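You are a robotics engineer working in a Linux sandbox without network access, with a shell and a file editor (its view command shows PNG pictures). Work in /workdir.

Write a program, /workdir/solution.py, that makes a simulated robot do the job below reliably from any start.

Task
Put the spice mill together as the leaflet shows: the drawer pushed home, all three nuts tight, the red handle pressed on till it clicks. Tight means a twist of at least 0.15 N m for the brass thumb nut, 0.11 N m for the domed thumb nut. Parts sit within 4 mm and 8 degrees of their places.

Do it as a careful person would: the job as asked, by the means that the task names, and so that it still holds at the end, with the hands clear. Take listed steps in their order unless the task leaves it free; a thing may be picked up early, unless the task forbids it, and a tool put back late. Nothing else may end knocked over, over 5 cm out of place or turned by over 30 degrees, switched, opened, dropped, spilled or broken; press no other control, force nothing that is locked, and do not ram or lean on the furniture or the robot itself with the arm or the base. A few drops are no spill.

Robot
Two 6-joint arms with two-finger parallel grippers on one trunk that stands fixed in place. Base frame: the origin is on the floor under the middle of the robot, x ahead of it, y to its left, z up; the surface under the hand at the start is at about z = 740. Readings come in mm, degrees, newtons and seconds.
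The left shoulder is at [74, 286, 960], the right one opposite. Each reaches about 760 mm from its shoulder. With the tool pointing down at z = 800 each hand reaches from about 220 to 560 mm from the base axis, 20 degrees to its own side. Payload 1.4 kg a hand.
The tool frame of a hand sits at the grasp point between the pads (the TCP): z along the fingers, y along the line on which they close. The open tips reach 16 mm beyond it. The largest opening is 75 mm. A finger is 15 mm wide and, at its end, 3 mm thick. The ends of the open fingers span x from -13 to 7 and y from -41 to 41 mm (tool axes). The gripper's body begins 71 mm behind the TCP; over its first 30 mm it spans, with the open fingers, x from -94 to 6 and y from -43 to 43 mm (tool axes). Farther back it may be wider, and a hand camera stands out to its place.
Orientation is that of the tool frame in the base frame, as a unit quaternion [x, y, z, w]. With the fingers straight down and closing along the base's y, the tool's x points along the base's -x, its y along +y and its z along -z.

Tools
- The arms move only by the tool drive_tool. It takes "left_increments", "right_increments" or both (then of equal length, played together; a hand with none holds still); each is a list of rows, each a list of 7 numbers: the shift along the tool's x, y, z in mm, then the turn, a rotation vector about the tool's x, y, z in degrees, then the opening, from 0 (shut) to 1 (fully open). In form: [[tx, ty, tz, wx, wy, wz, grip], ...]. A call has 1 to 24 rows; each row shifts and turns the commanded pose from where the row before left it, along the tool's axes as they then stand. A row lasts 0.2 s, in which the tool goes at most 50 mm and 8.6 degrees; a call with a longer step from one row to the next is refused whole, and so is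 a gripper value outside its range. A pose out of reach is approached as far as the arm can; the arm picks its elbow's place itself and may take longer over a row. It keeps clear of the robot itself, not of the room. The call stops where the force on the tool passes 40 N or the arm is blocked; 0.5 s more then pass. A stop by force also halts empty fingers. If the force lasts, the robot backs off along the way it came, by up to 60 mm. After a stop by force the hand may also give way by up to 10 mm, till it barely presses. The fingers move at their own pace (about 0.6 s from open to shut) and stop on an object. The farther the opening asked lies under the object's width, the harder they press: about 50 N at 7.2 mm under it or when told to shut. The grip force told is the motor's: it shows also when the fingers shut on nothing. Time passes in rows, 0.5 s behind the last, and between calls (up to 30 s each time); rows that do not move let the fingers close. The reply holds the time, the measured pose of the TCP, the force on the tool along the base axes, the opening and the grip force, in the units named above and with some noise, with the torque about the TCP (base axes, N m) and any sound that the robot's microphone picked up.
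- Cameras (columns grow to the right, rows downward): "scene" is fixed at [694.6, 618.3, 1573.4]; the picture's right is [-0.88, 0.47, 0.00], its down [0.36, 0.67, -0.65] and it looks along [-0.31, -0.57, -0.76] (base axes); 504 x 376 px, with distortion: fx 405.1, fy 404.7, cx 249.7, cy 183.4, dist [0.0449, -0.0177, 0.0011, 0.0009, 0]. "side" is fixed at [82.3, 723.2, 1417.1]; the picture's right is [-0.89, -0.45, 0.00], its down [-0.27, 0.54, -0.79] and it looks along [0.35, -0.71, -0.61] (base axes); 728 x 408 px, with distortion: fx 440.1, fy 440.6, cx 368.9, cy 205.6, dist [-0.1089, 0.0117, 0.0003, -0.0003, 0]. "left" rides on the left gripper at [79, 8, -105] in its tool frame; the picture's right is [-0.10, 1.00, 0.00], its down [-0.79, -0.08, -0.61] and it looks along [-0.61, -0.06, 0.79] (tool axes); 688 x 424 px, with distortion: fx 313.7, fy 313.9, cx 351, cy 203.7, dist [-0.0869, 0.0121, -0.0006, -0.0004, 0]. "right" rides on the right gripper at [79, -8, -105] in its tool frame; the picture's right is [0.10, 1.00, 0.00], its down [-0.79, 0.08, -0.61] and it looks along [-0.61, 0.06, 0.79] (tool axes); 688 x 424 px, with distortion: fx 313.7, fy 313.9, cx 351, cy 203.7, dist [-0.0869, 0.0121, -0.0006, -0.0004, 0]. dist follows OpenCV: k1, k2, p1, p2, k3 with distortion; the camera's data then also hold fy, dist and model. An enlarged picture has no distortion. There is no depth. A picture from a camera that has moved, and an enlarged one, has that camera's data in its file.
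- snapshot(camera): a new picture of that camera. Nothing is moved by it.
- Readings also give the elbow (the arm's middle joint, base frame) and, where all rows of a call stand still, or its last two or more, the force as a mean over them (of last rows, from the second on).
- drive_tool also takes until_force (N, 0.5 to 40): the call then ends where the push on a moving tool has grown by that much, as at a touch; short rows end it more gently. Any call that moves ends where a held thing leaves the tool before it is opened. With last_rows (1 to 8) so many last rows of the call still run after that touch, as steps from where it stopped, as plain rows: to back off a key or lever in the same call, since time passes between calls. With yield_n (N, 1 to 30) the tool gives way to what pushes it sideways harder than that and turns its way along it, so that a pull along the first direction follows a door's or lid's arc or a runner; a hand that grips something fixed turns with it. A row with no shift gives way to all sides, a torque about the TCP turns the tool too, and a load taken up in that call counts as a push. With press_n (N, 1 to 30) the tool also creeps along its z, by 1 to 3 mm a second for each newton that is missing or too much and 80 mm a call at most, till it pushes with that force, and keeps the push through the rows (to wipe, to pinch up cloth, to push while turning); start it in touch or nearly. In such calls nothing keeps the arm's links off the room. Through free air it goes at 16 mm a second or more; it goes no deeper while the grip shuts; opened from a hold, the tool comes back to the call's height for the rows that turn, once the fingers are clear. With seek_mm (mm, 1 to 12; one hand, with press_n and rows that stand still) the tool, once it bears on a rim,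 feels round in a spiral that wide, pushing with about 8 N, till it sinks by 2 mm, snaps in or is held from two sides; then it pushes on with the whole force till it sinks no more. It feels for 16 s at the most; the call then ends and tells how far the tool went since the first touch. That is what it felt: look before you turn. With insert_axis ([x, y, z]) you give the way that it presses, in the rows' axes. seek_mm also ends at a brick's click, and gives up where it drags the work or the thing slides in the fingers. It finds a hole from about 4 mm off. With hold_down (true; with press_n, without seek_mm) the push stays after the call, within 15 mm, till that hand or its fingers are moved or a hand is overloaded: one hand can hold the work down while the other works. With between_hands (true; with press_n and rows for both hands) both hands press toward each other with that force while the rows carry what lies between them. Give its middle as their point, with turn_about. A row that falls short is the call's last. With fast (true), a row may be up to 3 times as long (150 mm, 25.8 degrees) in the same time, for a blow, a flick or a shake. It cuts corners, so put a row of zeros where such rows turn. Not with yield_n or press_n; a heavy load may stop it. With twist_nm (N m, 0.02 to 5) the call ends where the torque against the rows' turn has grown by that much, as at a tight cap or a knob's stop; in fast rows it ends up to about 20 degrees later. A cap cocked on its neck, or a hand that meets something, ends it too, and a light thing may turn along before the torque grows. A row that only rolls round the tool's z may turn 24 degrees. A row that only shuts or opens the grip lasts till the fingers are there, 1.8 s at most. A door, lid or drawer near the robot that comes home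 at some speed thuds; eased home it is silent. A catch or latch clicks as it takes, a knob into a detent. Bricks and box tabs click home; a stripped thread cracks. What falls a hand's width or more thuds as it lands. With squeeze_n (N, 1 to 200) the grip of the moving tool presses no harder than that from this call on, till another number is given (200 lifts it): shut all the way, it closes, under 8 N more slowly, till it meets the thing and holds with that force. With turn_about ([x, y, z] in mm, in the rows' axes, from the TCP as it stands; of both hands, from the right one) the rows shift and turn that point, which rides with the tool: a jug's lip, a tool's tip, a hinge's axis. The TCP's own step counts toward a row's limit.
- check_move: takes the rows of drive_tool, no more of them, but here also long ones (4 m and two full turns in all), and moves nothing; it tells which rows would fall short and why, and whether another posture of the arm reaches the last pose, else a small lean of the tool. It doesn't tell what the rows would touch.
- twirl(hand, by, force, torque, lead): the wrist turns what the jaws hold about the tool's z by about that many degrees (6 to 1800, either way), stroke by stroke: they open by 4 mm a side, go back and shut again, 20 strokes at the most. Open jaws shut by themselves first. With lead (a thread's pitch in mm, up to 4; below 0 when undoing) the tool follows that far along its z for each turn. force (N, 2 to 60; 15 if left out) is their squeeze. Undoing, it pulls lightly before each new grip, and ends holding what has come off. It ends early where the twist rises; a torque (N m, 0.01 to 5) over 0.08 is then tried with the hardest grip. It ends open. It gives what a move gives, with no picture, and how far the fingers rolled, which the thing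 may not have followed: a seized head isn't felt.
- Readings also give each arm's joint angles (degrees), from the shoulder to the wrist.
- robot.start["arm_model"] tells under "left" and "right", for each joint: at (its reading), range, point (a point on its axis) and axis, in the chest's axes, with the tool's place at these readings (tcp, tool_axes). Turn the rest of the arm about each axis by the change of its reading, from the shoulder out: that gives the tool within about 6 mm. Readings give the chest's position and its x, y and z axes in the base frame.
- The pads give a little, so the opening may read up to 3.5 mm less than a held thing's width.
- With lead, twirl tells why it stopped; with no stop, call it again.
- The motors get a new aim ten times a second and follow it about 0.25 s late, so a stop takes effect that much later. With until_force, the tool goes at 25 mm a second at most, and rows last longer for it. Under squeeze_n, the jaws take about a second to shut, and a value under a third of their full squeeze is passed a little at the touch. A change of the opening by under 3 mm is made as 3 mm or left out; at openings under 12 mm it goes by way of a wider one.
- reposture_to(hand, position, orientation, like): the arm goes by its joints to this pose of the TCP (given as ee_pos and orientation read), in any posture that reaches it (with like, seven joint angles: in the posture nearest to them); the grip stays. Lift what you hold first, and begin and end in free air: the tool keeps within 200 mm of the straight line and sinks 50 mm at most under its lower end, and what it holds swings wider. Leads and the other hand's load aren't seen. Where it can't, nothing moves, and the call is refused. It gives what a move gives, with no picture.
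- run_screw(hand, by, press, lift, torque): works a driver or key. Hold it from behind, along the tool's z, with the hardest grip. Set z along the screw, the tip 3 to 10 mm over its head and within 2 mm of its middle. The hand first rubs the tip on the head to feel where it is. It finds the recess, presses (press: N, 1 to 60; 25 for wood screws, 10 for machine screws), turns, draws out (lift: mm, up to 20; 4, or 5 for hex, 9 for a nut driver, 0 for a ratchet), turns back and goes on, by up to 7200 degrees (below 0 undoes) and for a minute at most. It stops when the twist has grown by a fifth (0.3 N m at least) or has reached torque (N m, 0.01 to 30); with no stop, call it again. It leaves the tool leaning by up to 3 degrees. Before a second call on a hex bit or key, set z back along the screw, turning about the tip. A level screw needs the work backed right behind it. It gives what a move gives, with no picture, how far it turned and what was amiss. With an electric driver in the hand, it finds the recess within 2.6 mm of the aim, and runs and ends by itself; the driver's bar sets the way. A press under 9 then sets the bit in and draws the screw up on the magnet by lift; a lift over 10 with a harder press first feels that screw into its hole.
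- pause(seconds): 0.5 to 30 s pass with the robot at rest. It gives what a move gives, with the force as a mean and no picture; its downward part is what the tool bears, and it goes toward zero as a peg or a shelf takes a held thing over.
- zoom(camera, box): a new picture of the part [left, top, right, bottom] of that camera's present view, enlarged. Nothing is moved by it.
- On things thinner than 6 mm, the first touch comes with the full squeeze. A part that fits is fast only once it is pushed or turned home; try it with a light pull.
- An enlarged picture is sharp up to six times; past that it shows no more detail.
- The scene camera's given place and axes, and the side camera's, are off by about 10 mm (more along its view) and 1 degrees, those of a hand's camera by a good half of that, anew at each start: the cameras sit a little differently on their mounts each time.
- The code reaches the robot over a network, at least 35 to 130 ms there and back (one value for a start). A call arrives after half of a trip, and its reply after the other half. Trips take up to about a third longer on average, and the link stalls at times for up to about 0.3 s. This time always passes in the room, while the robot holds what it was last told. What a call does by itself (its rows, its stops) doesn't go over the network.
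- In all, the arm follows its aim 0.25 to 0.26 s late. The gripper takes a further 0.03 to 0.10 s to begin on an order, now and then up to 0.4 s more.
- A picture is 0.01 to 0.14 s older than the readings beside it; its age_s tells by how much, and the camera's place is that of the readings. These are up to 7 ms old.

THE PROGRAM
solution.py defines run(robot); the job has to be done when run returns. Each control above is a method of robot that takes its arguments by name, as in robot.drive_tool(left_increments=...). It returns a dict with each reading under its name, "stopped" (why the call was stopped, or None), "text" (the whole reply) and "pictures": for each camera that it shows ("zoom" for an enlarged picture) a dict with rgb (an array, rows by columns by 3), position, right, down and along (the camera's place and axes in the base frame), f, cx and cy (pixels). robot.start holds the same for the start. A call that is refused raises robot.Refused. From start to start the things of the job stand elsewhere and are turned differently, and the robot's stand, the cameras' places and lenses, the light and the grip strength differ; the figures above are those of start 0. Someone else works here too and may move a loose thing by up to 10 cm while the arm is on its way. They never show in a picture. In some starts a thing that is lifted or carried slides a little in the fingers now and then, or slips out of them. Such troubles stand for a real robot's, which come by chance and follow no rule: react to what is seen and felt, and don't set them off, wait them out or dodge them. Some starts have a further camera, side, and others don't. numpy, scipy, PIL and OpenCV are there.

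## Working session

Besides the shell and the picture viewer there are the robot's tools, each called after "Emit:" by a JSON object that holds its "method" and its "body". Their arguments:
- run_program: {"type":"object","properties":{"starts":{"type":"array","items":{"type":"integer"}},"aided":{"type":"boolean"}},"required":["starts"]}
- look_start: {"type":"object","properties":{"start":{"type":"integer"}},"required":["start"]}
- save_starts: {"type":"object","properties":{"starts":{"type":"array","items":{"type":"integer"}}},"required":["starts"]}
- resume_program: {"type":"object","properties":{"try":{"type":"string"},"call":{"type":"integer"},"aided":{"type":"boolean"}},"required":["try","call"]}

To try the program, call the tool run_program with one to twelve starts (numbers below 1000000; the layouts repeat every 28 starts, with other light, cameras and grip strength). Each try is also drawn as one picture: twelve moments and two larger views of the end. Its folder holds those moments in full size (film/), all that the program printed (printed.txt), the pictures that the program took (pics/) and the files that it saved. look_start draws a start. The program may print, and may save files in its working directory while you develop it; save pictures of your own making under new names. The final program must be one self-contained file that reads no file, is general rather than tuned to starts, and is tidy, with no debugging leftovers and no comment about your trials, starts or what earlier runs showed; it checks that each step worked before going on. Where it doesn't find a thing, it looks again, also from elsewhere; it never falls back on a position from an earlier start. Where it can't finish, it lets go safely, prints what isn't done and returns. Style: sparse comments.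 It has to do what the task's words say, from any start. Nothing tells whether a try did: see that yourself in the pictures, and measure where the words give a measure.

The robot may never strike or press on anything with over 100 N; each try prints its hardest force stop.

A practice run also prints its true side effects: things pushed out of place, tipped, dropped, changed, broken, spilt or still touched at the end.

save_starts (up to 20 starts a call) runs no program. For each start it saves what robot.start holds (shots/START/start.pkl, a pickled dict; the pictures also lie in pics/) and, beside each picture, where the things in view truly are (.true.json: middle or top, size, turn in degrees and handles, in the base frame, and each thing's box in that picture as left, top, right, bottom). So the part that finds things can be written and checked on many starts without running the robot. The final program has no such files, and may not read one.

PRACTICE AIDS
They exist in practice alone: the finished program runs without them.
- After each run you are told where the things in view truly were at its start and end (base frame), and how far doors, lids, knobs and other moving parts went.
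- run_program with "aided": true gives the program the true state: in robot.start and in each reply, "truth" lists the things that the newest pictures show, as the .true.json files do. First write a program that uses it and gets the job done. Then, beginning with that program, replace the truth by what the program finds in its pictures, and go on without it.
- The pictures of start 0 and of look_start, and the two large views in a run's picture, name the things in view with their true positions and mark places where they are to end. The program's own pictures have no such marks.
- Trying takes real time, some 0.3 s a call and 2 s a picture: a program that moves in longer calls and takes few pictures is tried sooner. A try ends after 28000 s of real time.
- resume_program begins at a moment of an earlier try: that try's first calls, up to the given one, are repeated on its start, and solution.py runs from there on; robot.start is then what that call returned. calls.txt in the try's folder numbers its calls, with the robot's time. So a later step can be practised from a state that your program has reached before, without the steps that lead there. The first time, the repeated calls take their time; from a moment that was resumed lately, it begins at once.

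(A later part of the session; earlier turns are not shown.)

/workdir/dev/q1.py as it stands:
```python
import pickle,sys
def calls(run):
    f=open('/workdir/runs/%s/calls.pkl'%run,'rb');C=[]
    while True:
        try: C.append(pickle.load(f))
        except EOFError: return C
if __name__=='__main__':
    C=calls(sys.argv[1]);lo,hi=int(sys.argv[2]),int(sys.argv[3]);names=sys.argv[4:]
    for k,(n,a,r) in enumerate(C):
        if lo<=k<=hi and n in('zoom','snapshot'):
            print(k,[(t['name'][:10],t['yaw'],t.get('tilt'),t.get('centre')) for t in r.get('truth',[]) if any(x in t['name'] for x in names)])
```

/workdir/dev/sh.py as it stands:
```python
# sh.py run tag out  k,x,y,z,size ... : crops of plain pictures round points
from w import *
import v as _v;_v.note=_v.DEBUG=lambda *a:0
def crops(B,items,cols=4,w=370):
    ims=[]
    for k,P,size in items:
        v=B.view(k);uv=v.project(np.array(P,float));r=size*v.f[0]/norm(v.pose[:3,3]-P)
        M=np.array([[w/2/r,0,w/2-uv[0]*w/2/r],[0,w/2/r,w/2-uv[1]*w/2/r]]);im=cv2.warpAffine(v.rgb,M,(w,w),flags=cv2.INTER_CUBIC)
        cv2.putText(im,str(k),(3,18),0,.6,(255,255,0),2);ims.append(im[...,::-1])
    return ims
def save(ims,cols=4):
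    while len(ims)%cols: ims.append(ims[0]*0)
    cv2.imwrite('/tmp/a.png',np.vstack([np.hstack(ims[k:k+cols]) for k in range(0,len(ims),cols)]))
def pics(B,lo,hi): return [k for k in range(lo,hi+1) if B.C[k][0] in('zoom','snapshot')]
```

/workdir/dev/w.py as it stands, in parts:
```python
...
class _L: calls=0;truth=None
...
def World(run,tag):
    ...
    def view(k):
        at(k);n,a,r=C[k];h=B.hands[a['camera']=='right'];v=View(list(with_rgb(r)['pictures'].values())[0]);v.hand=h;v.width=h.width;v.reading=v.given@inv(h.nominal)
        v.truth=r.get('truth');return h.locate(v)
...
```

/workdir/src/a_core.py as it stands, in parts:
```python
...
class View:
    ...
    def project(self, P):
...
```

View /tmp/a.png

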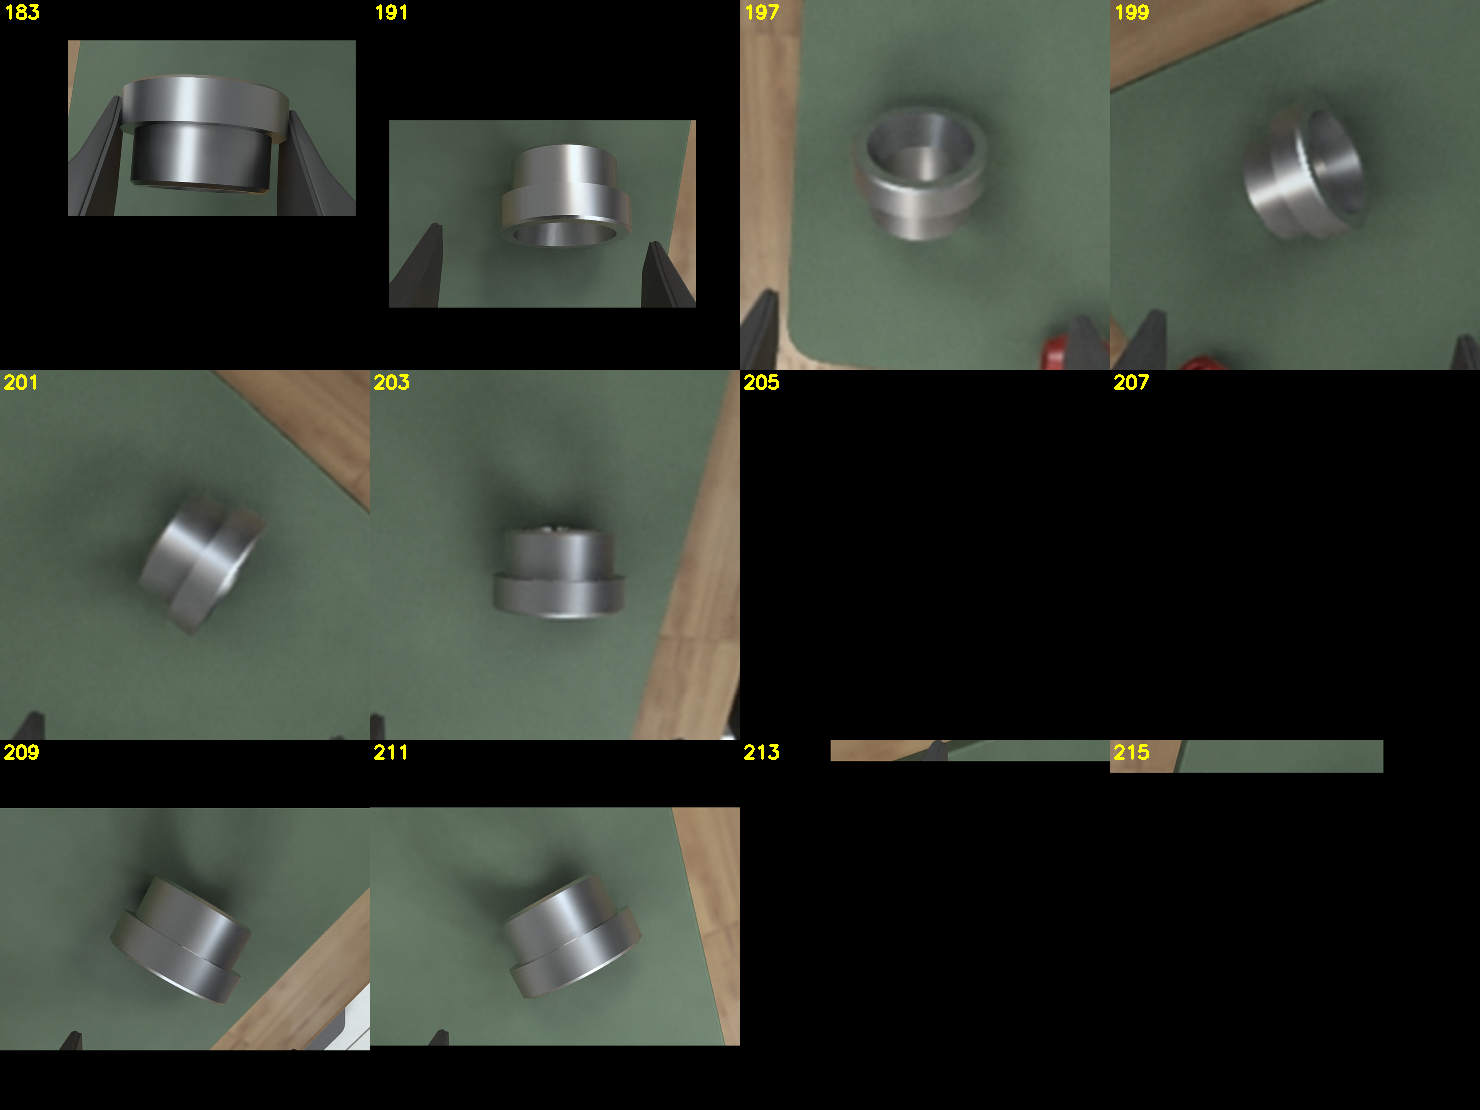

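```bash
cd /workdir; cat src/f_find.py; head -24 runs/038_start104/out.txt | cut -c1-170
```

```text
# ---------------------------------------------------------------- finding things

SURE = 0.6


def tint(rgb):
    logs = np.log(rgb + 5)
    return np.stack([logs[..., 1], logs[..., 0] - logs[..., 1], logs[..., 2] - logs[..., 1]], axis=-1)


def likeness(tints, colour):
    """How well (0 to 1) tints go with a colour."""
    allowed = np.r_[0.6, 0.12 + 0.22 * np.abs(colour[1:])] * (1.4 if colour == STEEL else 1)
    return 1 / (1 + (((tints - colour) / allowed) ** 2).sum(-1) ** 2)


class Chart:
    """The table as from straight above, put together from several views: its tints and how busy it looks."""

    CELL = 2.5

    def __init__(self, views):
        x, y = np.mgrid[120:800:self.CELL, -880:680:self.CELL]
        self.places = np.dstack([x, y, np.full_like(x, TABLE + 14)])
        merits = np.zeros((len(views), *x.shape), np.float32)
        for merit, view in zip(merits, views):
            uv = view.project(self.places)
            merit += unit(view.pose[:3, 3] - self.places)[..., 2] * view.inside(uv) * view.sample(view.clear(4), uv)
        best = np.argsort(merits, axis=0)[:-4:-1].astype(np.uint8)
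        merits = np.take_along_axis(merits, best, 0)
        best, layers = np.where(merits > 0.3, best, best[:1]), np.zeros((*best.shape, 4), np.float32)
        for k, view in enumerate(views):
            power = view.gradient(0)[..., 2]
            layer = np.dstack([tint(view.level(0)), cv2.GaussianBlur(power / (power + 0.03), (0, 0), 2)])
            np.copyto(layers, view.sample(layer, view.project(self.places)), where=(best == k)[..., None])
        self.seen = merits[0] > 0.3
        self.tints, self.busy = np.median(layers[..., :3], axis=0), np.median(layers[..., 3], axis=0) * self.seen

    def blur(self, image, size):
        return cv2.GaussianBlur(image.astype(np.float32), (0, 0), size / self.CELL)

    def mean(self, image, side):
        return cv2.blur(image.astype(np.float32), (int(side / self.CELL),) * 2)

    def peaks(self, image, apart, count):
        """The places where the image is highest."""
        image, found = image.copy(), []
        while len(found) < count and image.max() > 0:
            found.append(self.places.reshape(-1, 3)[image.argmax()])
            image[np.linalg.norm(self.places - found[-1], axis=2) < apart] = 0
        return found


def score(found):
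    return found[0]


def facing(views, point, count):
    """The views that show a point best, the best one last."""
    def merit(view):
        eye = view.pose[:3, 3]
        shows = view.inside(view.project(point), 12) and not hidden(eye, point[None], view.blocks)[0]
        return shows * view.f[0] * (eye - point)[2] / norm(eye - point) ** 2

    return [view for view in sorted(views, key=merit)[-count:] if merit(view) > 0]


def glance(shape, views, pose, reach, others):
    """Shifts a shape over the table to where the views show its edges best. Returns how well, and the pose."""
    ticks = np.linspace(-reach, reach, 11)
    shifts = np.array([(x, y, 0) for x in ticks for y in ticks])
    total, count = np.zeros(len(shifts)), 1e-6
    for view in views:
        size = view.f[0] / norm(view.pose[:3, 3] - pose[:3, 3])
        level = int(np.clip(np.log2(size * reach / 10 + 1e-3) + 0.5, 0, 3))
        edges = Edges(view, shape, pose, others, size * np.ptp(shape.points, axis=0).max() / 14, 60)
        if len(edges.P) > 8:
            uv = view.project(apply(pose, edges.P) + shifts[:, None]) / 2 ** level
            total += edge_strength(view.sample(view.gradient(level), uv), edges.normal).sum(1)
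            count += len(edges.P)
    return total.max() / count, moved(pose, shifts[total.argmax()])


def skyward(eye, P, mesh):
    """How far (0 to 1) a mirror turns the ways from the eye to some points away from the table."""
    corners = mesh[0][mesh[1]] - eye
    corners = corners[np.linalg.det(corners) < -1e-3]
    shares = (P - eye) @ np.linalg.inv(corners).transpose(2, 1, 0)
    nearness = shares.sum(0) * (shares.min(0) >= 0)
    rays, normals = unit(P - eye), unit(np.cross(corners[:, 1] - corners[:, 0], corners[:, 2] - corners[:, 0]))[nearness.argmax(1)]
    return nearness.any(1) * np.clip(0.95 + 0.9 * (rays[:, 2] - 2 * (rays * normals).sum(1) * normals[:, 2]), 0, 1)


def gleam(shape, views, pose, reach, others):
    """Like glance, for a polished shape whose edges hardly show: it goes by the room and the lamps that are mirrored in it."""
    ticks, step = np.linspace(-reach, reach, 9), np.ptp(shape.points, axis=0).max() / 12.5
    shifts = np.array([(x, y, 0) for x in ticks for y in ticks])
    grid = step * np.array([(x, y) for x in range(-9, 10) for y in range(-9, 10) if x * x + y * y < 85])
    total, count = np.zeros(len(shifts)), 1e-6
    for view in views:
        eye, P = view.pose[:3, 3], apply(pose, (shape.points.min(0) + shape.points.max(0)) / 2) + grid @ view.pose[:3, :2].T
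        P = P[~hidden(eye, P, view.blocks + others)]
        sky = skyward(eye, P, shape.at(pose))
        if 25 < sky.sum() < 0.6 * len(P):
            level = int(np.clip(np.log2(view.f[0] * step / norm(eye - P[0])), 0, 3))
            tints = tint(view.sample(view.level(level), view.project(P + shifts[:, None]) / 2 ** level))
            blue = tints[..., 0] + tints[..., 2]
            lamp = tints[np.arange(len(shifts)), (blue * (sky > 0.5)).argmax(1)]
            glint = np.clip((lamp[:, 0] + lamp[:, 2] - np.percentile(blue, 75, axis=1)) / 0.6, 0, 1) / (1 + ((lamp[:, 1:] / 0.25) ** 2).sum(1) ** 2)
            tints, sky = tints - tints.mean(1, keepdims=True), unit(sky - sky.mean())
            weights = np.linalg.solve(tints.transpose(0, 2, 1) @ tints + 0.03 * np.eye(3), (sky @ tints)[..., None])
            total += glint * ((tints @ weights)[..., 0] @ sky)
            count += 1
    return total.max() / count, moved(pose, shifts[total.argmax()])


class Finder(Bench):
    """Finds the boards and the parts in pictures."""

    def near(self, point, *but):
        """Meshes that may hide something at a point."""
        meshes = [part.mesh for part in self.placed(*but)] + self.holders
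        meshes = [mesh for mesh in meshes if np.linalg.norm(mesh[0] - point, axis=1).min() < 110]
        return meshes + [hand.part.shape.at(hand.pose @ hand.load) for hand in self.hands if hand.part and hand.part not in but]

    def rested(self, part, pose):
        """The pose, let down onto the table or a board."""
        P = apply(pose, np.r_[part.shape.points, part.cloud])
        return moved(pose, UP * (self.floor(P) - P[:, 2]).max())

    def tipped(self, part, pose):
        """The pose of a part that has tipped over a board's edge, in a list that is empty if there is no edge."""
        middle, size = apply(pose, part.box.mean(0)), np.ptp(part.box, axis=0).max()
        ring = np.array([direction(a) for a in range(0, 360, 10)])
        slope = (self.floor(middle + (size / 2 + 5) * ring) - TABLE) @ ring
        for tilt in np.arange(590 / size, 36 if norm(slope) > 1 else 0, 2):
            T = self.rested(part, frame(middle, rot(np.cross(unit(slope), UP) * tilt)) @ frame(-middle) @ pose)
            if apply(T, part.shape.points)[:, 2].min() < TABLE + 1:
                return [T]
        return []

    def adjust(self, part, views, pose, spread, yaw=8.0):
        """Fits a loose part near a pose. Returns how well it shows, and the pose."""
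        middle, upright = apply(pose, part.box.mean(0)), abs(pose[2, 2]) > 0.7
        askew = abs(wrap(angle(pose[:3, 2], UP), 90)) > 3 or part.name == 'spindle' and not upright
        others = self.near(middle, part)
        for reach in (1.6 * spread, 2) if part.polished else ():
            (bright, pose), spread = gleam(part.shape, views, pose, reach, others), 1
        spread = (spread, spread, *((2.5, 6, 6) if askew else (1, 0.7, 0.7)), 0.1 if part.spin and upright else yaw)
        seen, motion = refit([part.shape.at(pose)], views, frame(middle), spread, others)
        if part.polished:
            return (bright + seen) / 2 if pose[2, 2] < -0.7 else bright * (0.35 + 0.7 * seen), motion @ pose
        return seen * (0.5 + 0.5 * self.coloured(part, views, motion @ pose, others)), motion @ pose

    def coloured(self, part, views, pose, others):
        """How well the views show the part's colour at a pose."""
        P = apply(pose, part.cloud[::len(part.cloud) // 60 + 1] * 0.8 + part.box.mean(0) * 0.2)
        tints = [view.sample(view.level(0), view.project(P)[None])[0, ~hidden(view.pose[:3, 3], P, view.blocks + others)] for view in views]
        return likeness(np.median(tint(np.vstack(tints)), axis=0), part.colour) if sum(map(len, tints)) else 0.0

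    def postures(self, part, at):
        """The ways in which a part may rest at a place."""
        centred = frame(-part.box.mean(0))
        poses = [standing(at, yaw) @ centred for yaw in ((0,) if part.spin else range(-45, 46 if part is self.body else 315, 15))]
        if part.spin:
            poses += [lying(part, at, yaw) for yaw in range(0, 180 if part.flips else 360, 30) if part.height > 10]
            if not part.flips and part.name.endswith(('brass nut', 'burr')):
                poses.append(frame(at) @ turn(y=180) @ centred)
            if part.polished and part.fell:
                poses += [standing(at, yaw) @ turn(y=159) @ centred for yaw in range(0, 360, 45)]
        return [self.rested(part, pose) for pose in poses]

    def identify(self, part, views, at, reach):
        """The way of resting near a place that fits the views best: how well, and the pose."""
        others = self.near(at, part)
        found = [(gleam if part.polished else glance)(part.shape, views[-3:], pose, reach, others) for pose in self.postures(part, at)]
        poses = [self.rested(part, pose) for _, pose in found[:part.spin] + sorted(found[part.spin:], key=score)[-2:]]
        poses += [T for pose in (poses[0], poses[-1]) for T in self.tipped(part, pose)]
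        return self.either_way(part, views, max((self.adjust(part, views, pose, max(reach / 4, 3), 10) for pose in poses), key=score))

    def either_way(self, part, views, found):
        """A lying part fits fairly well the wrong way round too. Returns the better of the two fits."""
        if part.spin and not part.flips and abs(found[1][2, 2]) < 0.7 and found[0] > 0.2:
            other = self.adjust(part, views, part.reversed(found[1]), 3)
            note('either way', part.name, found[0], other[0])
            return max(found, other, key=score)
        return found

    def find_boards(self, views, chart):
        shape = Shape(block((-150, 150), (-150, 150), (-10, 0), 20))
        boards, busy = [], np.minimum(chart.busy, 0.4)
        outline = chart.mean(busy, 324) * 324 ** 2 - chart.mean(busy, 276) * 276 ** 2
        for colour in (GREEN, CREAM):
            cover = chart.mean(likeness(chart.tints, colour) * chart.seen, 300) * (outline / 28800 - chart.mean(busy, 276))
            cover *= np.linalg.norm(chart.places - boards[0][:3, 3] - (0, 590, 0), axis=2) < 110 if boards else chart.places[..., 1] < -100
            found = []
            for at in chart.peaks(cover, 35, 5):
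                seeing = facing(views, at, 6)
                pose = max((glance(shape, seeing, standing(at - 4 * UP, yaw), 30, []) for yaw in range(-12, 13, 3)), key=score)[1]
                found += [fit(shape, seeing, pose, (6, 6, 0.3, 0.1, 0.1, 2))[::-1]] if seeing else []
            seen, pose = max(found, key=score, default=(0, None))
            note('board', seen, np.array([f[0] for f in found]))
            if seen < 0.3:
                raise Trouble('a parts board was not found')
            boards.append(level(pose, TABLE + 10))
        self.set_boards(*boards)

    def open_table(self, chart, *but):
        """Mask of the places on the table where no part or holder is known to be."""
        x, y = (chart.places - self.centre)[..., :2].transpose(2, 0, 1)
        things = np.vstack([self.fixed, *(apply(part.pose, part.cloud) for part in self.placed(*but))])
        free = cKDTree(things[things[:, 2] > TABLE + 11, :2]).query(chart.places[..., :2], distance_upper_bound=8)[0] > 7
        return free & chart.seen & (x > -225) & (x < np.where(abs(y) < 225, 165, 300)) & (abs(y) < 720)

    def cluttered(self, chart, free):
        """Mask of the wide, busy patches that are no parts."""
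        busy = (chart.busy > 0.12) & free
        return (chart.mean(chart.mean(busy, 120) > 0.7, 130) > 0) & (chart.mean(busy, 25) > 0.6)

    def overlaps(self, part, pose):
        middle = apply(pose, part.box.mean(0))
        return any(norm((other.middle - middle)[:2]) < np.ptp(other.box, axis=0).min() / 2 + 6 for other in self.placed(part))

    def hints(self, part, views, chart):
        """Places where a part may be: first those that stand out most in its colour, then those that show most of its shape."""
        size, free = np.sort(np.ptp(part.box, axis=0))[1:].prod() ** 0.5 / 2, self.open_table(chart, part)
        like = likeness(chart.tints, part.colour) * free
        like = np.maximum(chart.blur(like, size * 0.6) - 0.5 * chart.blur(like, size * 2.5), 0) + 0.1 * (part.colour == STEEL)
        busy = np.maximum(chart.blur(chart.busy * free, size * 0.8) - 0.7 * chart.blur(chart.busy * free, size * 2.5), 0) + 0.05
        x, y = (chart.places - self.centre)[..., :2].transpose(2, 0, 1)
        unlikely = self.cluttered(chart, free) | (x < -195) | (abs(y) > 620)
        peaks = chart.peaks(like * busy * free * np.where(unlikely, 0.3, 1), size + 8, 60 if part.spin else 8)
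        yield from ((at, max(8, 0.6 * size)) for at in peaks[:3])
        scan = gleam if part.polished else glance
        looks = [scan(part.shape, facing(views, at, 3), self.postures(part, at)[0], max(10, 0.6 * size), []) for at in peaks[3:]]
        for _, pose in sorted(looks, key=score)[:-7:-1]:
            yield apply(pose, part.box.mean(0)), max(8, 0.6 * size)

    def candidates(self, part, views, chart, enough=SURE):
        """Likely poses of a part with how well each fits, the best first. A good enough fit in its holder ends the search."""
        def weighed(seen, pose):
            doubted = any(other is part and norm(apply(pose, part.box.mean(0)) - place) < 12 for other, place in self.doubted)
            return 0 if self.overlaps(part, pose) else min(seen, 0.25) if doubted else seen, pose

        found = [(0, None)] + [weighed(*self.adjust(part, seeing, pose, 3, 3)) for pose in self.homes(part)
                               if (seeing := facing(views, apply(pose, part.box.mean(0)), 4))]
        for at, reach in self.hints(part, views, chart) if max(found, key=score)[0] < enough else ():
            if seeing := facing(views, at, 4):
                found.append(weighed(*self.identify(part, seeing, at, reach)))
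            if found[-1][0] > SURE:
                break
        return sorted((f for f in found if f[0] > 0.22), key=score, reverse=True)

    def find_all(self, views):
        """Finds the boards and the parts, the plainest first. Returns the parts that are in doubt, with their likely poses."""
        chart, doubtful = Chart(views), {}
        self.find_boards(views, chart)
        for part in self.parts.values():
            found = self.candidates(part, views, chart, 0.4)
            seen, part.pose = found[0] if found else (0, None)
            note('found', part.name, seen, part.pose is not None and (part.middle, round(part.pose[2, 2], 2)), np.array([f[0] for f in found]))
            if seen < 0.5:
                doubtful[part] = found
        clutter = chart.places[::2, ::2][self.cluttered(chart, self.open_table(chart))[::2, ::2]] + 6 * UP
        self.clutter = clutter[[all(norm((P - part.middle)[:2]) > part.radius + 25 for part in self.placed()) for P in clutter]]
        return doubtful
[0 0s] ===== step 0 find the parts
[46 61s] calib 0.8 2910 [[-0.52  0.5   0.5   0.49  0.44 -2.13 -0.38  0.31 -0.82  0.08  0.29 -0.   -0.04  0.01  0.04 -0.48  0.64  0.63  0.22 -0.9  -0.  ]
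 [-1.76  0.48  0.77  2.25 -2.36  0.49 -0.68 -0.55 -0.25  0.1  -0.03  0.   -0.03  0.01  0.02  0.48 -0.64 -0.6  -0.14 -1.06 -0.  ]] [0.06 0.07 0.08 0.05 0.02 0.02 0.02]
[46 61s] === state calibrated cpu 32
[46 61s] board 0.78 [0.78 0.74 0.76 0.45 0.35]
[46 61s] board 0.76 [0.75 0.76 0.46 0.75 0.24]
[46 61s] found body 0.62 (array([ 541.94, -110.49,  789.34]), np.float64(1.0)) [0.62]
[46 61s] found spindle 0.71 (array([582.03,  73.2 , 813.81]), np.float64(1.0)) [0.71]
[46 61s] found crank 0.56 (array([ 502.42, -364.08,  770.52]), np.float64(1.0)) [0.56]
[46 61s] found first washer 0.5 (array([373.13, 160.92, 759.71]), np.float64(1.0)) [0.5  0.49]
[46 61s] found second washer 0.49 (array([373.78, 220.92, 759.75]), np.float64(1.0)) [0.49]
[46 61s] found hopper 0.57 (array([530.26, 312.99, 775.14]), np.float64(1.0)) [0.57 0.55 0.54 0.54 0.54]
[46 61s] found drawer 0.62 (array([ 331.  , -555.93,  770.68]), np.float64(0.99)) [0.62]
[46 61s] found wheel 0.78 (array([393.66, -49.44, 744.43]), np.float64(1.0)) [0.78]
[46 61s] found first brass nut 0.76 (array([408.28, -12.26, 749.81]), np.float64(-1.0)) [0.76]
[46 61s] found second brass nut 0.79 (array([334.95,  61.46, 760.18]), np.float64(1.0)) [0.79]
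[46 61s] either way handle 0.61 0.61
[46 61s] found handle 0.61 (array([ 559.  , -452.84,  763.16]), np.float64(0.0)) [0.61]
[46 61s] found ring burr 0.72 (array([307.82, 132.79, 754.39]), np.float64(1.0)) [0.72]
[46 61s] found domed nut 0.36 (array([ 463.18, -297.55,  759.87]), np.float64(1.0)) [0.36]
[46 61s] found spacer 0.62 (array([613.35,  64.53, 755.78]), np.float64(1.0)) [0.62]
[50 97s] examine first washer [0.44 0.26] [374.2  162.42 758.34] [ 1.07  1.5  -1.37] 1.0
[54 102s] examine second washer [0.32 0.22] [373.94 220.86 759.42] [ 0.17 -0.05 -0.33] 1.0
[61 125s] examine domed nut [0.41 0.38] [ 469.81 -298.35  759.59] [ 6.63 -0.8  -0.29] 1.0
```

```bash
cd /workdir/dev; export OMP_NUM_THREADS=1; cat w.py; cat > t_.py <<'E'
from sh import *
B=World('038_start104',11)
ks=pics(B,0,46)
it=[]
for P in ((613,64,756),(479,-293,756)):
    n=0
    for k in ks:
        v=B.view(k);uv=v.project(np.array(P,float))
        if 0<uv[0]<v.rgb.shape[1] and 0<uv[1]<v.rgb.shape[0] and n<6 and B.C[k][0]=='snapshot': it.append((k,P,70));n+=1
ks=pics(B,547,551)
it+=[(k,(613,64,756),40) for k in ks]
save(crops(B,it))
E
python3 t_.py
```

```text
# offline helpers for full runs: W=World(run,tag); W.view(k)
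from v import *
import _pickle as _pk
exec(open('/workdir/dev/dbg.py').read())
class _L: calls=0;truth=None
_LOG=[None,_L]
def DEBUG(*a): pass
def dump(*a): pass
def World(run,tag):
    C=load_calls('/workdir/runs/'+run)
    class R: start=with_rgb(C[0][2]);Refused=Fake.Refused
    B=resumed(R,run,tag);B.C=C
    def at(k):
        for h in B.hands: h.reply=[r for n,a,r in C[:k+1] if 'left_ee_pos' in r][-1]
    def view(k):
        at(k);n,a,r=C[k];h=B.hands[a['camera']=='right'];v=View(list(with_rgb(r)['pictures'].values())[0]);v.hand=h;v.width=h.width;v.reading=v.given@inv(h.nominal)
        v.truth=r.get('truth');return h.locate(v)
    B.view,B.at=view,at
    return B
```

View /tmp/a.png

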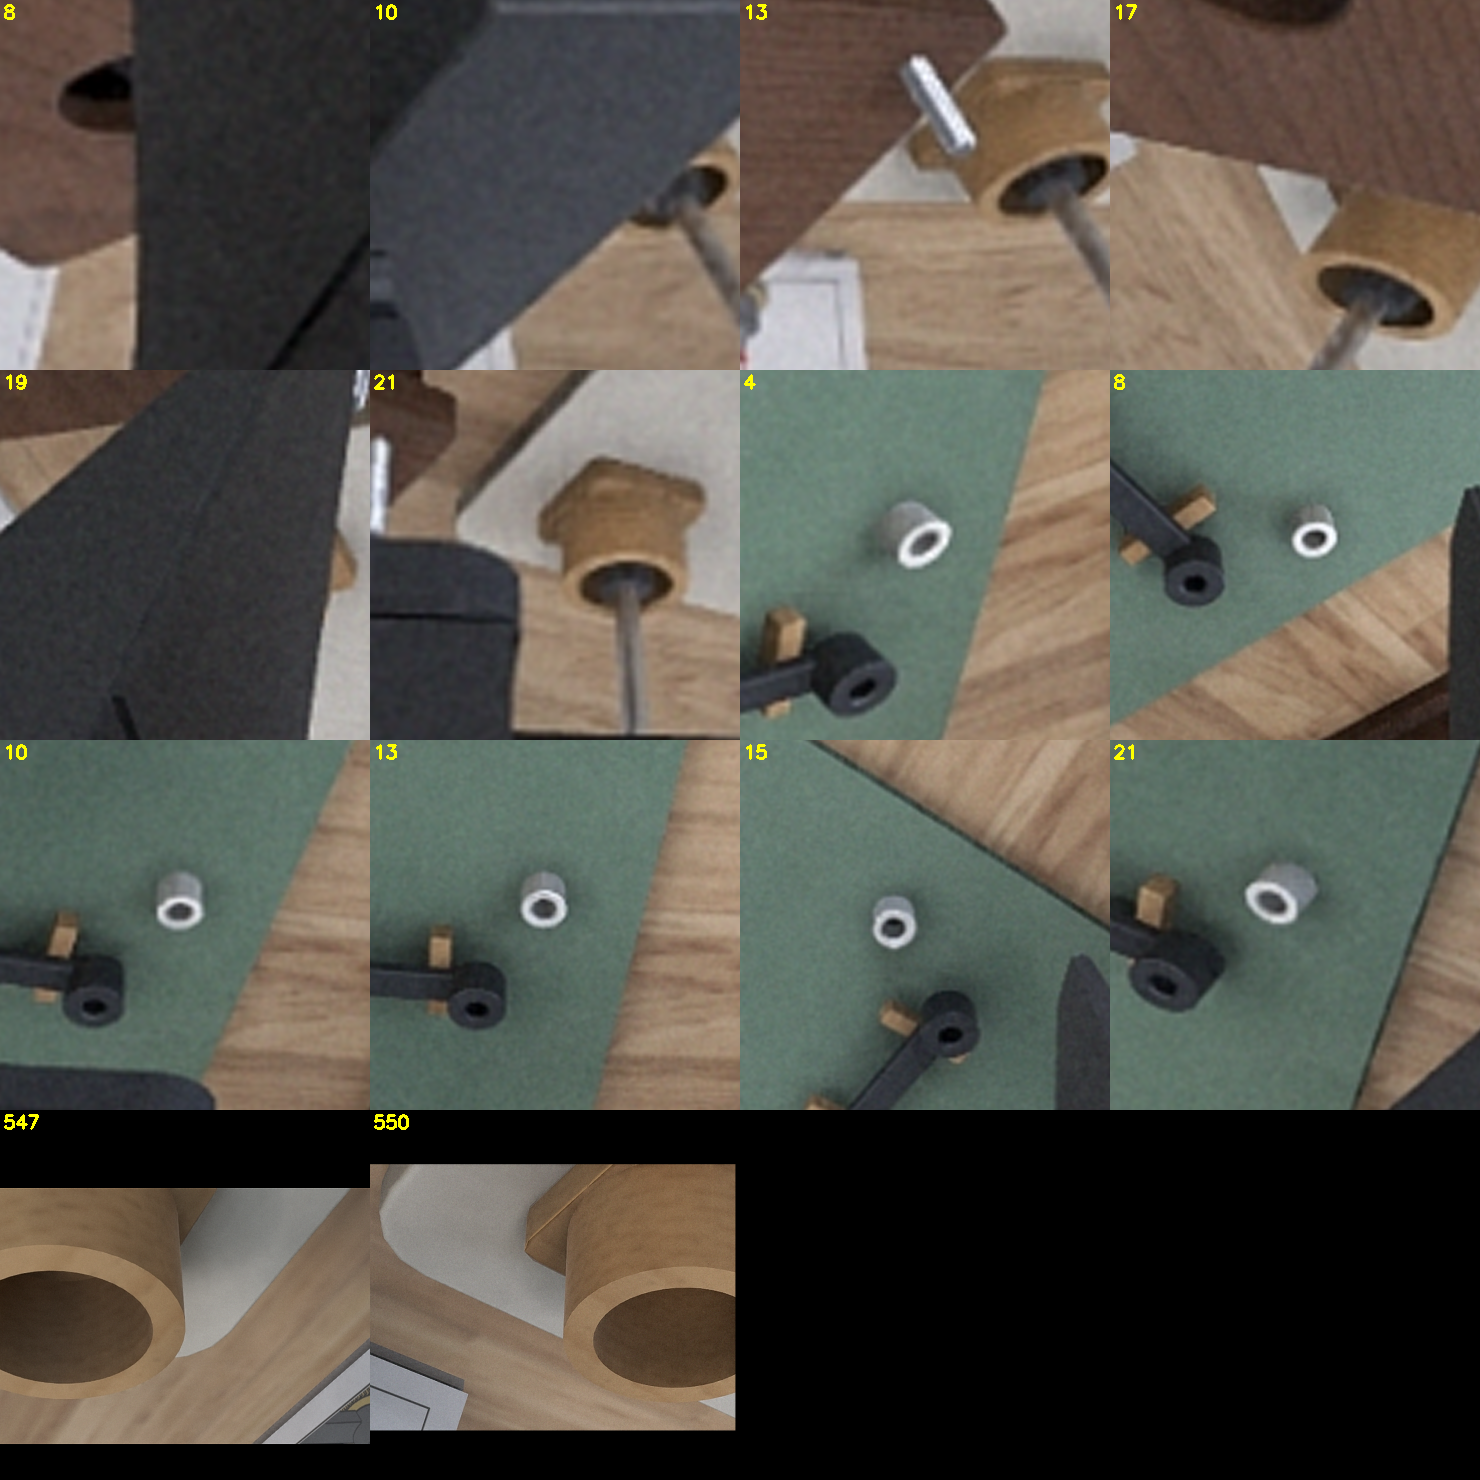

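```bash
cd /workdir; sed -n 60,173p src/c_fit.py; ls dev/*.py | tr '\n' ' '
```

```text
        spots = np.interp(np.arange(spacing / 2, length[-1], spacing), length, np.arange(len(length)))
        return ends[spots.astype(int)], (spots % 1)[:, None]


def hidden(eye, P, pieces):
    """Which of the points lie behind one of the meshes."""
    corners = np.vstack([points[faces] for points, faces in pieces]) - eye
    volume = np.linalg.det(corners)
    inverse = np.linalg.inv(corners[volume < -1e-3]).astype(np.float32)
    a, b, c = (P - eye).astype(np.float32) @ inverse.transpose(2, 1, 0)
    return ((np.minimum(np.minimum(a, b), c) >= 0) & (a + b + c > 1.004)).any(1)


class Edges:
    """The spots on a shape's edges that a view should show."""

    def __init__(self, view, shape, T, others=(), spacing=6.0, most=400):
        eye = view.pose[:3, 3]
        self.view = view
        span = np.ptp(shape.points, axis=0).max() / norm(eye - apply(T, shape.points.mean(0)))
        ends, share = shape.outline(apply(inv(T), eye), min(spacing / view.f[0], span / 9))
        a, b = shape.points[ends.T]
        P = a + share * (b - a)
        keep = np.flatnonzero(view.inside(view.project(apply(T, P)), 4))
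        keep = keep[::len(keep) // (2 * most) + 1]
        keep = keep[~hidden(eye, apply(T, P[keep]), [shape.at(T), *view.blocks, *others])]
        self.ends, self.share, self.P, self.along = ends[keep], share[keep], P[keep], unit(b - a)[keep]
        self.place(T)

    def place(self, T):
        self.uv = self.view.project(apply(T, self.P))
        self.tangent = unit(self.view.project(apply(T, self.P + 0.1 * self.along)) - self.uv)
        self.normal = self.tangent[:, ::-1] * (1, -1)

    def slopes(self, T):
        """Pixels by which each spot moves for each of the six small motions of the shape."""
        return np.stack([self.view.project(apply(T @ nudge, self.P)) - self.uv for nudge in NUDGES], axis=2) * 1e3

    def search(self, level, reach):
        """Colour steps across each spot: where they lie (pixels) and how clear they are (0 to 1)."""
        size, t = 2 ** level, np.arange(-reach - 2, reach + 3)
        across = self.uv[:, None] / size + self.normal[:, None] * t[:, None]
        strip = sum(self.view.sample(self.view.level(level), across + s * self.tangent[:, None]) for s in (-2.5, -1.2, 0, 1.2, 2.5)) / 5
        step = np.linalg.norm(strip[:, 2:] - strip[:, :-2], axis=2)
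        before, step, after = step[:, :-2], step[:, 1:-1], step[:, 2:]
        contrast = step / (strip[:, 2:-2].mean(2) + 40)
        clear = (step > before) * (step >= after) * contrast ** 2 / (contrast ** 2 + 0.09 ** 2)
        return size * (t[2:-2] + np.clip((after - before) / (2 * (2 * step - before - after) + 1e-6), -0.5, 0.5)), clear


NUDGES = [twist(1e-3 * e) for e in np.eye(6)]


def slide(edges, T, spread, level, count):
    """Different poses that line a shape up with the picture, sought by trial over its whole likely range."""
    gradient, some = edges.view.gradient(level), slice(None, None, len(edges.P) // 120 + 1)
    uv, normal = edges.uv[some, None] / 2 ** level, edges.normal[some, None].astype(np.float32)
    slopes = edges.slopes(T)[some] * spread / 2 ** level
    metric = np.einsum('nij,nik->jk', slopes, slopes) / len(uv)
    jitter = np.linalg.cholesky(np.linalg.inv(metric + 4 * np.eye(6))).T
    random = np.random.default_rng(0)
    steps = random.normal(size=(4000, 6)) * random.uniform(0.3, 1.5, (4000, 1))
    for size in (2.0, 1.2, 0.7, 0.0):
        score = edge_strength(edges.view.sample(gradient, uv + (slopes @ steps.T).transpose(0, 2, 1)), normal).mean(0)
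        ranked, best = steps[np.argsort(0.004 * (steps ** 2).sum(1) - score)], []
        while len(ranked) and len(best) < (40 if size else count):
            best.append(ranked[0])
            ranked = ranked[((ranked - ranked[0]) @ metric * (ranked - ranked[0])).sum(1) > (1 if size else 4)]
        steps = np.r_[best, np.repeat(best, 25, axis=0) + size * random.normal(size=(25 * len(best), 6)) @ jitter]
    return [T @ twist(step * spread) for step in best]


def edge_strength(gradient, normal):
    """How clearly (0 to 1) a picture's gradient shows an edge with this normal."""
    x, y = normal[..., 0], normal[..., 1]
    power = np.maximum(gradient[..., 0] * (x * x - y * y) + gradient[..., 1] * 2 * x * y - 0.5 * gradient[..., 2], 0)
    return power / (power + 0.002 + 0.2 * gradient[..., 2])


def snap(shape, views, guess, T, spread, others, levels):
    """Draws a shape onto the nearest edges. Returns its pose and the share of its edges that show there."""
    for level in levels:
        found = [e for e in (Edges(view, shape, T, others) for view in views) if len(e.P)]
        if not found:
            return T, 0.0
        across = np.vstack([np.einsum('nij,ni->nj', e.slopes(T), e.normal) for e in found])
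        places, clear = (np.vstack(column) for column in zip(*(e.search(level, 6) for e in found)))
        off = inv(guess) @ T
        off, x = np.r_[off[:3, 3], rotvec(off)], np.zeros(6)
        for blur in np.array([2.5, 2.5, 2, 1.5, 1.2, 1, 0.8, 0.8]) * 2 ** level:
            near = clear * np.exp(-0.5 * ((places - (across @ x)[:, None]) / blur) ** 2)
            weight = near / (near.sum(1, keepdims=True) + 0.15) * 0.1 / blur ** 2
            x = np.linalg.solve(across.T * weight.sum(1) @ across + np.diag(spread ** -2), across.T @ (weight * places).sum(1) - off / spread ** 2)
        T = T @ twist(x)
    return T, float((clear * np.exp(-0.5 * ((places - (across @ x)[:, None]) / 1.3) ** 2)).max(1).mean())


def fit(shape, views, guess, spread, others=(), tries=3):
    """Pose of a shape from its edges in the views, and the share of them that show.
    Spread tells how far it may lie from the guess, in its own axes."""
    spread, edges = np.array(spread, float), Edges(views[-1], shape, guess, others)
    if len(edges.P) < 12:
        return guess, 0.0
    top = int(np.clip(np.log2(np.ptp(edges.uv, axis=0).max() / 45), 0, 2))
    starts = [guess] + (slide(edges, guess, spread, top, tries) if tries else [])
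    T = max((snap(shape, views, guess, T, spread, others, (top, max(top - 1, 0))) for T in starts), key=lambda found: found[1])[0]
    return snap(shape, views, guess, T, spread, others, (0, 0))


def refit(pieces, views, pivot, spread, others=(), tries=3):
    """How well meshes show in the views, and the motion that brings them onto their edges. Spread is given in the pivot's axes."""
    shape = Shape(*[(apply(inv(pivot), points), faces) for points, faces in pieces])
    T, seen = fit(shape, views, pivot, spread, others, tries)
    return seen, T @ inv(pivot)
dev/acc.py dev/acc2.py dev/aid.py dev/ba.py dev/base.py dev/dbg.py dev/dry.py dev/e1.py dev/e2.py dev/e3.py dev/e36.py dev/e37.py dev/e38.py dev/e4.py dev/e5.py dev/e6.py dev/ed.py dev/f1.py dev/fit1.py dev/fit2.py dev/fric.py dev/full.py dev/kin.py dev/m_big.py dev/m_finger.py dev/m_round.py dev/meas.py dev/off.py dev/p1.py dev/prep.py dev/q1.py dev/q2.py dev/q3.py dev/q4.py dev/q5.py dev/r1.py dev/r2.py dev/r3.py dev/r4.py dev/r5.py dev/rec.py dev/replay.py dev/sfm.py dev/sh.py dev/solution_033.py dev/solution_035.py dev/solution_037.py dev/solution_038.py dev/stiff.py dev/sv.py dev/t1.py dev/t10.py dev/t11.py dev/t12.py dev/t13.py dev/t14.py dev/t15.py dev/t16.py dev/t17.py dev/t18.py dev/t19.py dev/t2.py dev/t20.py dev/t21.py dev/t3.py dev/t4.py dev/t5.py dev/t6.py dev/t7.py dev/t8.py dev/t9.py dev/t_.py dev/v.py dev/w.py dev/y1.py dev/y2.py dev/y3.py dev/y4.py dev/y5.py dev/y6.py dev/y7.py dev/z1.py dev/z2.py dev/z3.py dev/z4.py dev/z5.py dev/z6.py 8:Decaying dither (Hand.settle) lands within ~0.4 mm. Code lives in src/*.py (concatenate to solution.py); dev/rec.py Recorder writes calls.pkl + out.txt (note()); dev/off.py loads runs offline. runs/008_start{0,1,3,4,6,
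```

```bash
cd /workdir; python3 - <<'E'
import glob,re,collections,numpy as np
D=collections.defaultdict(list)
for f in sorted(glob.glob('runs/03[578]_start*/out.txt')):
    last=None;prev=None
    for l in open(f):
        m=re.match(r'\[(\d+) \d+s\] on mill (.*?) (\d\.\d+) \[(.*?)\]',l)
        if m:
            key=(f,m[2],m[1]);D[key].append((float(m[3]),float(m[4].split()[2]),float(m[4].split()[0])))
S=collections.defaultdict(list)
for (f,n,k),v in D.items(): S[(n.replace('first ','').replace('second ',''),len(v)>1)].append(max(v))
for k,v in sorted(S.items()):
    a=np.array(v);print(k,len(v),'score',np.round(np.sort(a[:,0])[:7],2),np.median(a[:,0]),'z',np.round(np.percentile(a[:,1],[0,5,50,95,100]),1))
E
```

```text
('brass nut', False) 132 score [0.17 0.7  0.72 0.73 0.74 0.74 0.74] 0.81 z [82.  82.5 85.8 89.7 91.5]
('brass nut', True) 2 score [0.73 0.81] 0.77 z [89.9 89.9 90.1 90.2 90.2]
('crank', False) 32 score [0.39 0.57 0.62 0.66 0.66 0.66 0.66] 0.7 z [145.  146.4 147.2 147.5 148.3]
('crank', True) 1 score [0.7] 0.7 z [138.2 138.2 138.2 138.2 138.2]
('domed nut', False) 62 score [0.63 0.63 0.65 0.66 0.66 0.67 0.68] 0.76 z [163.9 164.  166.6 170.2 170.5]
('drawer', False) 37 score [0.51 0.51 0.51 0.53 0.53 0.54 0.56] 0.6 z [11.7 11.7 12.  12.3 12.4]
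('drawer', True) 65 score [0.34 0.36 0.4  0.43 0.45 0.45 0.48] 0.63 z [ 9.   9.5 11.1 13.2 13.7]
('handle', True) 34 score [0.17 0.18 0.19 0.63 0.65 0.65 0.66] 0.77 z [146.6 147.3 149.8 151.8 152.7]
('hopper', False) 33 score [0.61 0.62 0.65 0.65 0.65 0.66 0.67] 0.71 z [76.  76.1 76.6 76.8 77.1]
('ring burr', False) 34 score [0.66 0.67 0.69 0.7  0.72 0.72 0.73] 0.76 z [60.  60.  60.3 60.6 60.6]
('ring burr', True) 3 score [0.22 0.24 0.35] 0.24 z [48.3 48.9 54.2 54.8 54.8]
('spacer', False) 31 score [0.75 0.77 0.77 0.78 0.79 0.79 0.8 ] 0.82 z [125.5 125.6 126.2 126.6 126.7]
('spacer', True) 1 score [0.33] 0.33 z [115.9 115.9 115.9 115.9 115.9]
('spindle', False) 33 score [0.62 0.64 0.64 0.64 0.64 0.66 0.66] 0.7 z [51.8 52.2 52.6 53.4 53.5]
('washer', False) 67 score [0.   0.48 0.64 0.65 0.66 0.67 0.67] 0.75 z [78.5 79.  79.9 81.2 81.8]
('washer', True) 2 score [0.46 0.71] 0.585 z [82.1 82.2 83.1 84.  84. ]
('wheel', False) 32 score [0.67 0.68 0.68 0.68 0.69 0.69 0.7 ] 0.74 z [126.7 137.3 138.  138.6 139.5]
('wheel', True) 1 score [0.79] 0.79 z [126.4 126.4 126.4 126.4 126.4]
```

```bash
cd /workdir/dev; cat t11.py; cat ed.py; nproc; python3 q1.py 038_start104 0 10 dome | head -3; ls -d ../runs/0*_start* | awk -F/ '{print $3}' | cut -d_ -f1 | uniq -c | tail -14 | tr '\n' ' '
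```

```text
# whole find_all on the recorded surveys, against the truth
from w import *
import v as _v;_v.note=lambda *a:S.update({a[1]:a[-1]} if a[0]=='found' else {})
N={'body':'wooden mill','spindle':'burr spindle','crank':'iron crank','washer':'washer','hopper':'iron hopper','drawer':'mill drawer','wheel':'brass setting','brass nut':'brass thumb','handle':'red crank','spacer':'white spacer','ring burr':'ring burr','domed nut':'domed'}
for d in sys.argv[1:] or sorted(glob.glob('/workdir/runs/031_start*'))+sorted(glob.glob('/workdir/runs/028_start*')):
    run=d.split('/')[-1];S={}
    try: B=World(run,'calibrated')
    except Exception as e: continue
    V=[B.view(k) for k in range(1,47) if B.C[k][0]=='snapshot']
    T=list({(t['name'],tuple(np.round(np.array(t['centre'])/15))):t for v in V for t in v.truth or []}.values())
    t=time.time();D=B.find_all(V);P=[]
    for p in B.parts.values():
        key=N[p.name.replace('first ','').replace('second ','')];c=[t for t in T if t['name'].startswith(key)]
        if p.pose is None: print('   none',p.name);continue
        t_=min(c,key=lambda t:norm(t['centre']-p.middle));P.append((p,t_))
    A=np.array([p.middle for p,_ in P]);Q=np.array([t['centre'] for _,t in P]);ok=np.linalg.norm(A-Q,axis=1)<30
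    X=np.c_[A,np.ones(len(A))][:,[0,1,3]];R=Q-A-X@np.linalg.lstsq(X[ok],(Q-A)[ok],rcond=None)[0]
    bad=[(p.name,r.round(),S[p.name].round(2),t['tilt'],round(angle(p.pose[:3,2],UP))) for (p,t),r in zip(P,R) if norm(r)>5 or abs((abs(wrap(t['tilt'],180)) if p.flips else t['tilt'])-(abs(wrap(angle(p.pose[:3,2],UP),180)) if p.flips else angle(p.pose[:3,2],UP)))>8]
    print(run,'doubtful',[(p.name,S[p.name][:3].round(2)) for p in D],'BAD',bad,'%.0f'%(time.time()-t),flush=True)
def sub(path, pairs):
    path='/workdir/src/'+path
    s=open(path).read()
    for a,b in pairs:
        assert s.count(a)==1,(path,a,s.count(a))
        s=s.replace(a,b)
    open(path,'w').write(s)
def swap(path, start, end, new):
    path='/workdir/src/'+path
    s=open(path).read()
    assert s.count(start)==1,(start,s.count(start))
    a=s.index(start);b=s.index(end,a+1) if end else len(s)
    open(path,'w').write(s[:a]+new+s[b:])
2
4 [('domed thum', -28.0, 0, [561.0, -511.0, 761.0])]
6 [('domed thum', -28.0, 0, [561.0, -511.0, 761.0])]
8 [('domed thum', -28.0, 0, [561.0, -511.0, 761.0])]
      1 025       1 026       1 027      12 028       1 029       1 030      12 031       1 032      12 033       3 034      12 035      10 036      12 037      12 038 
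```

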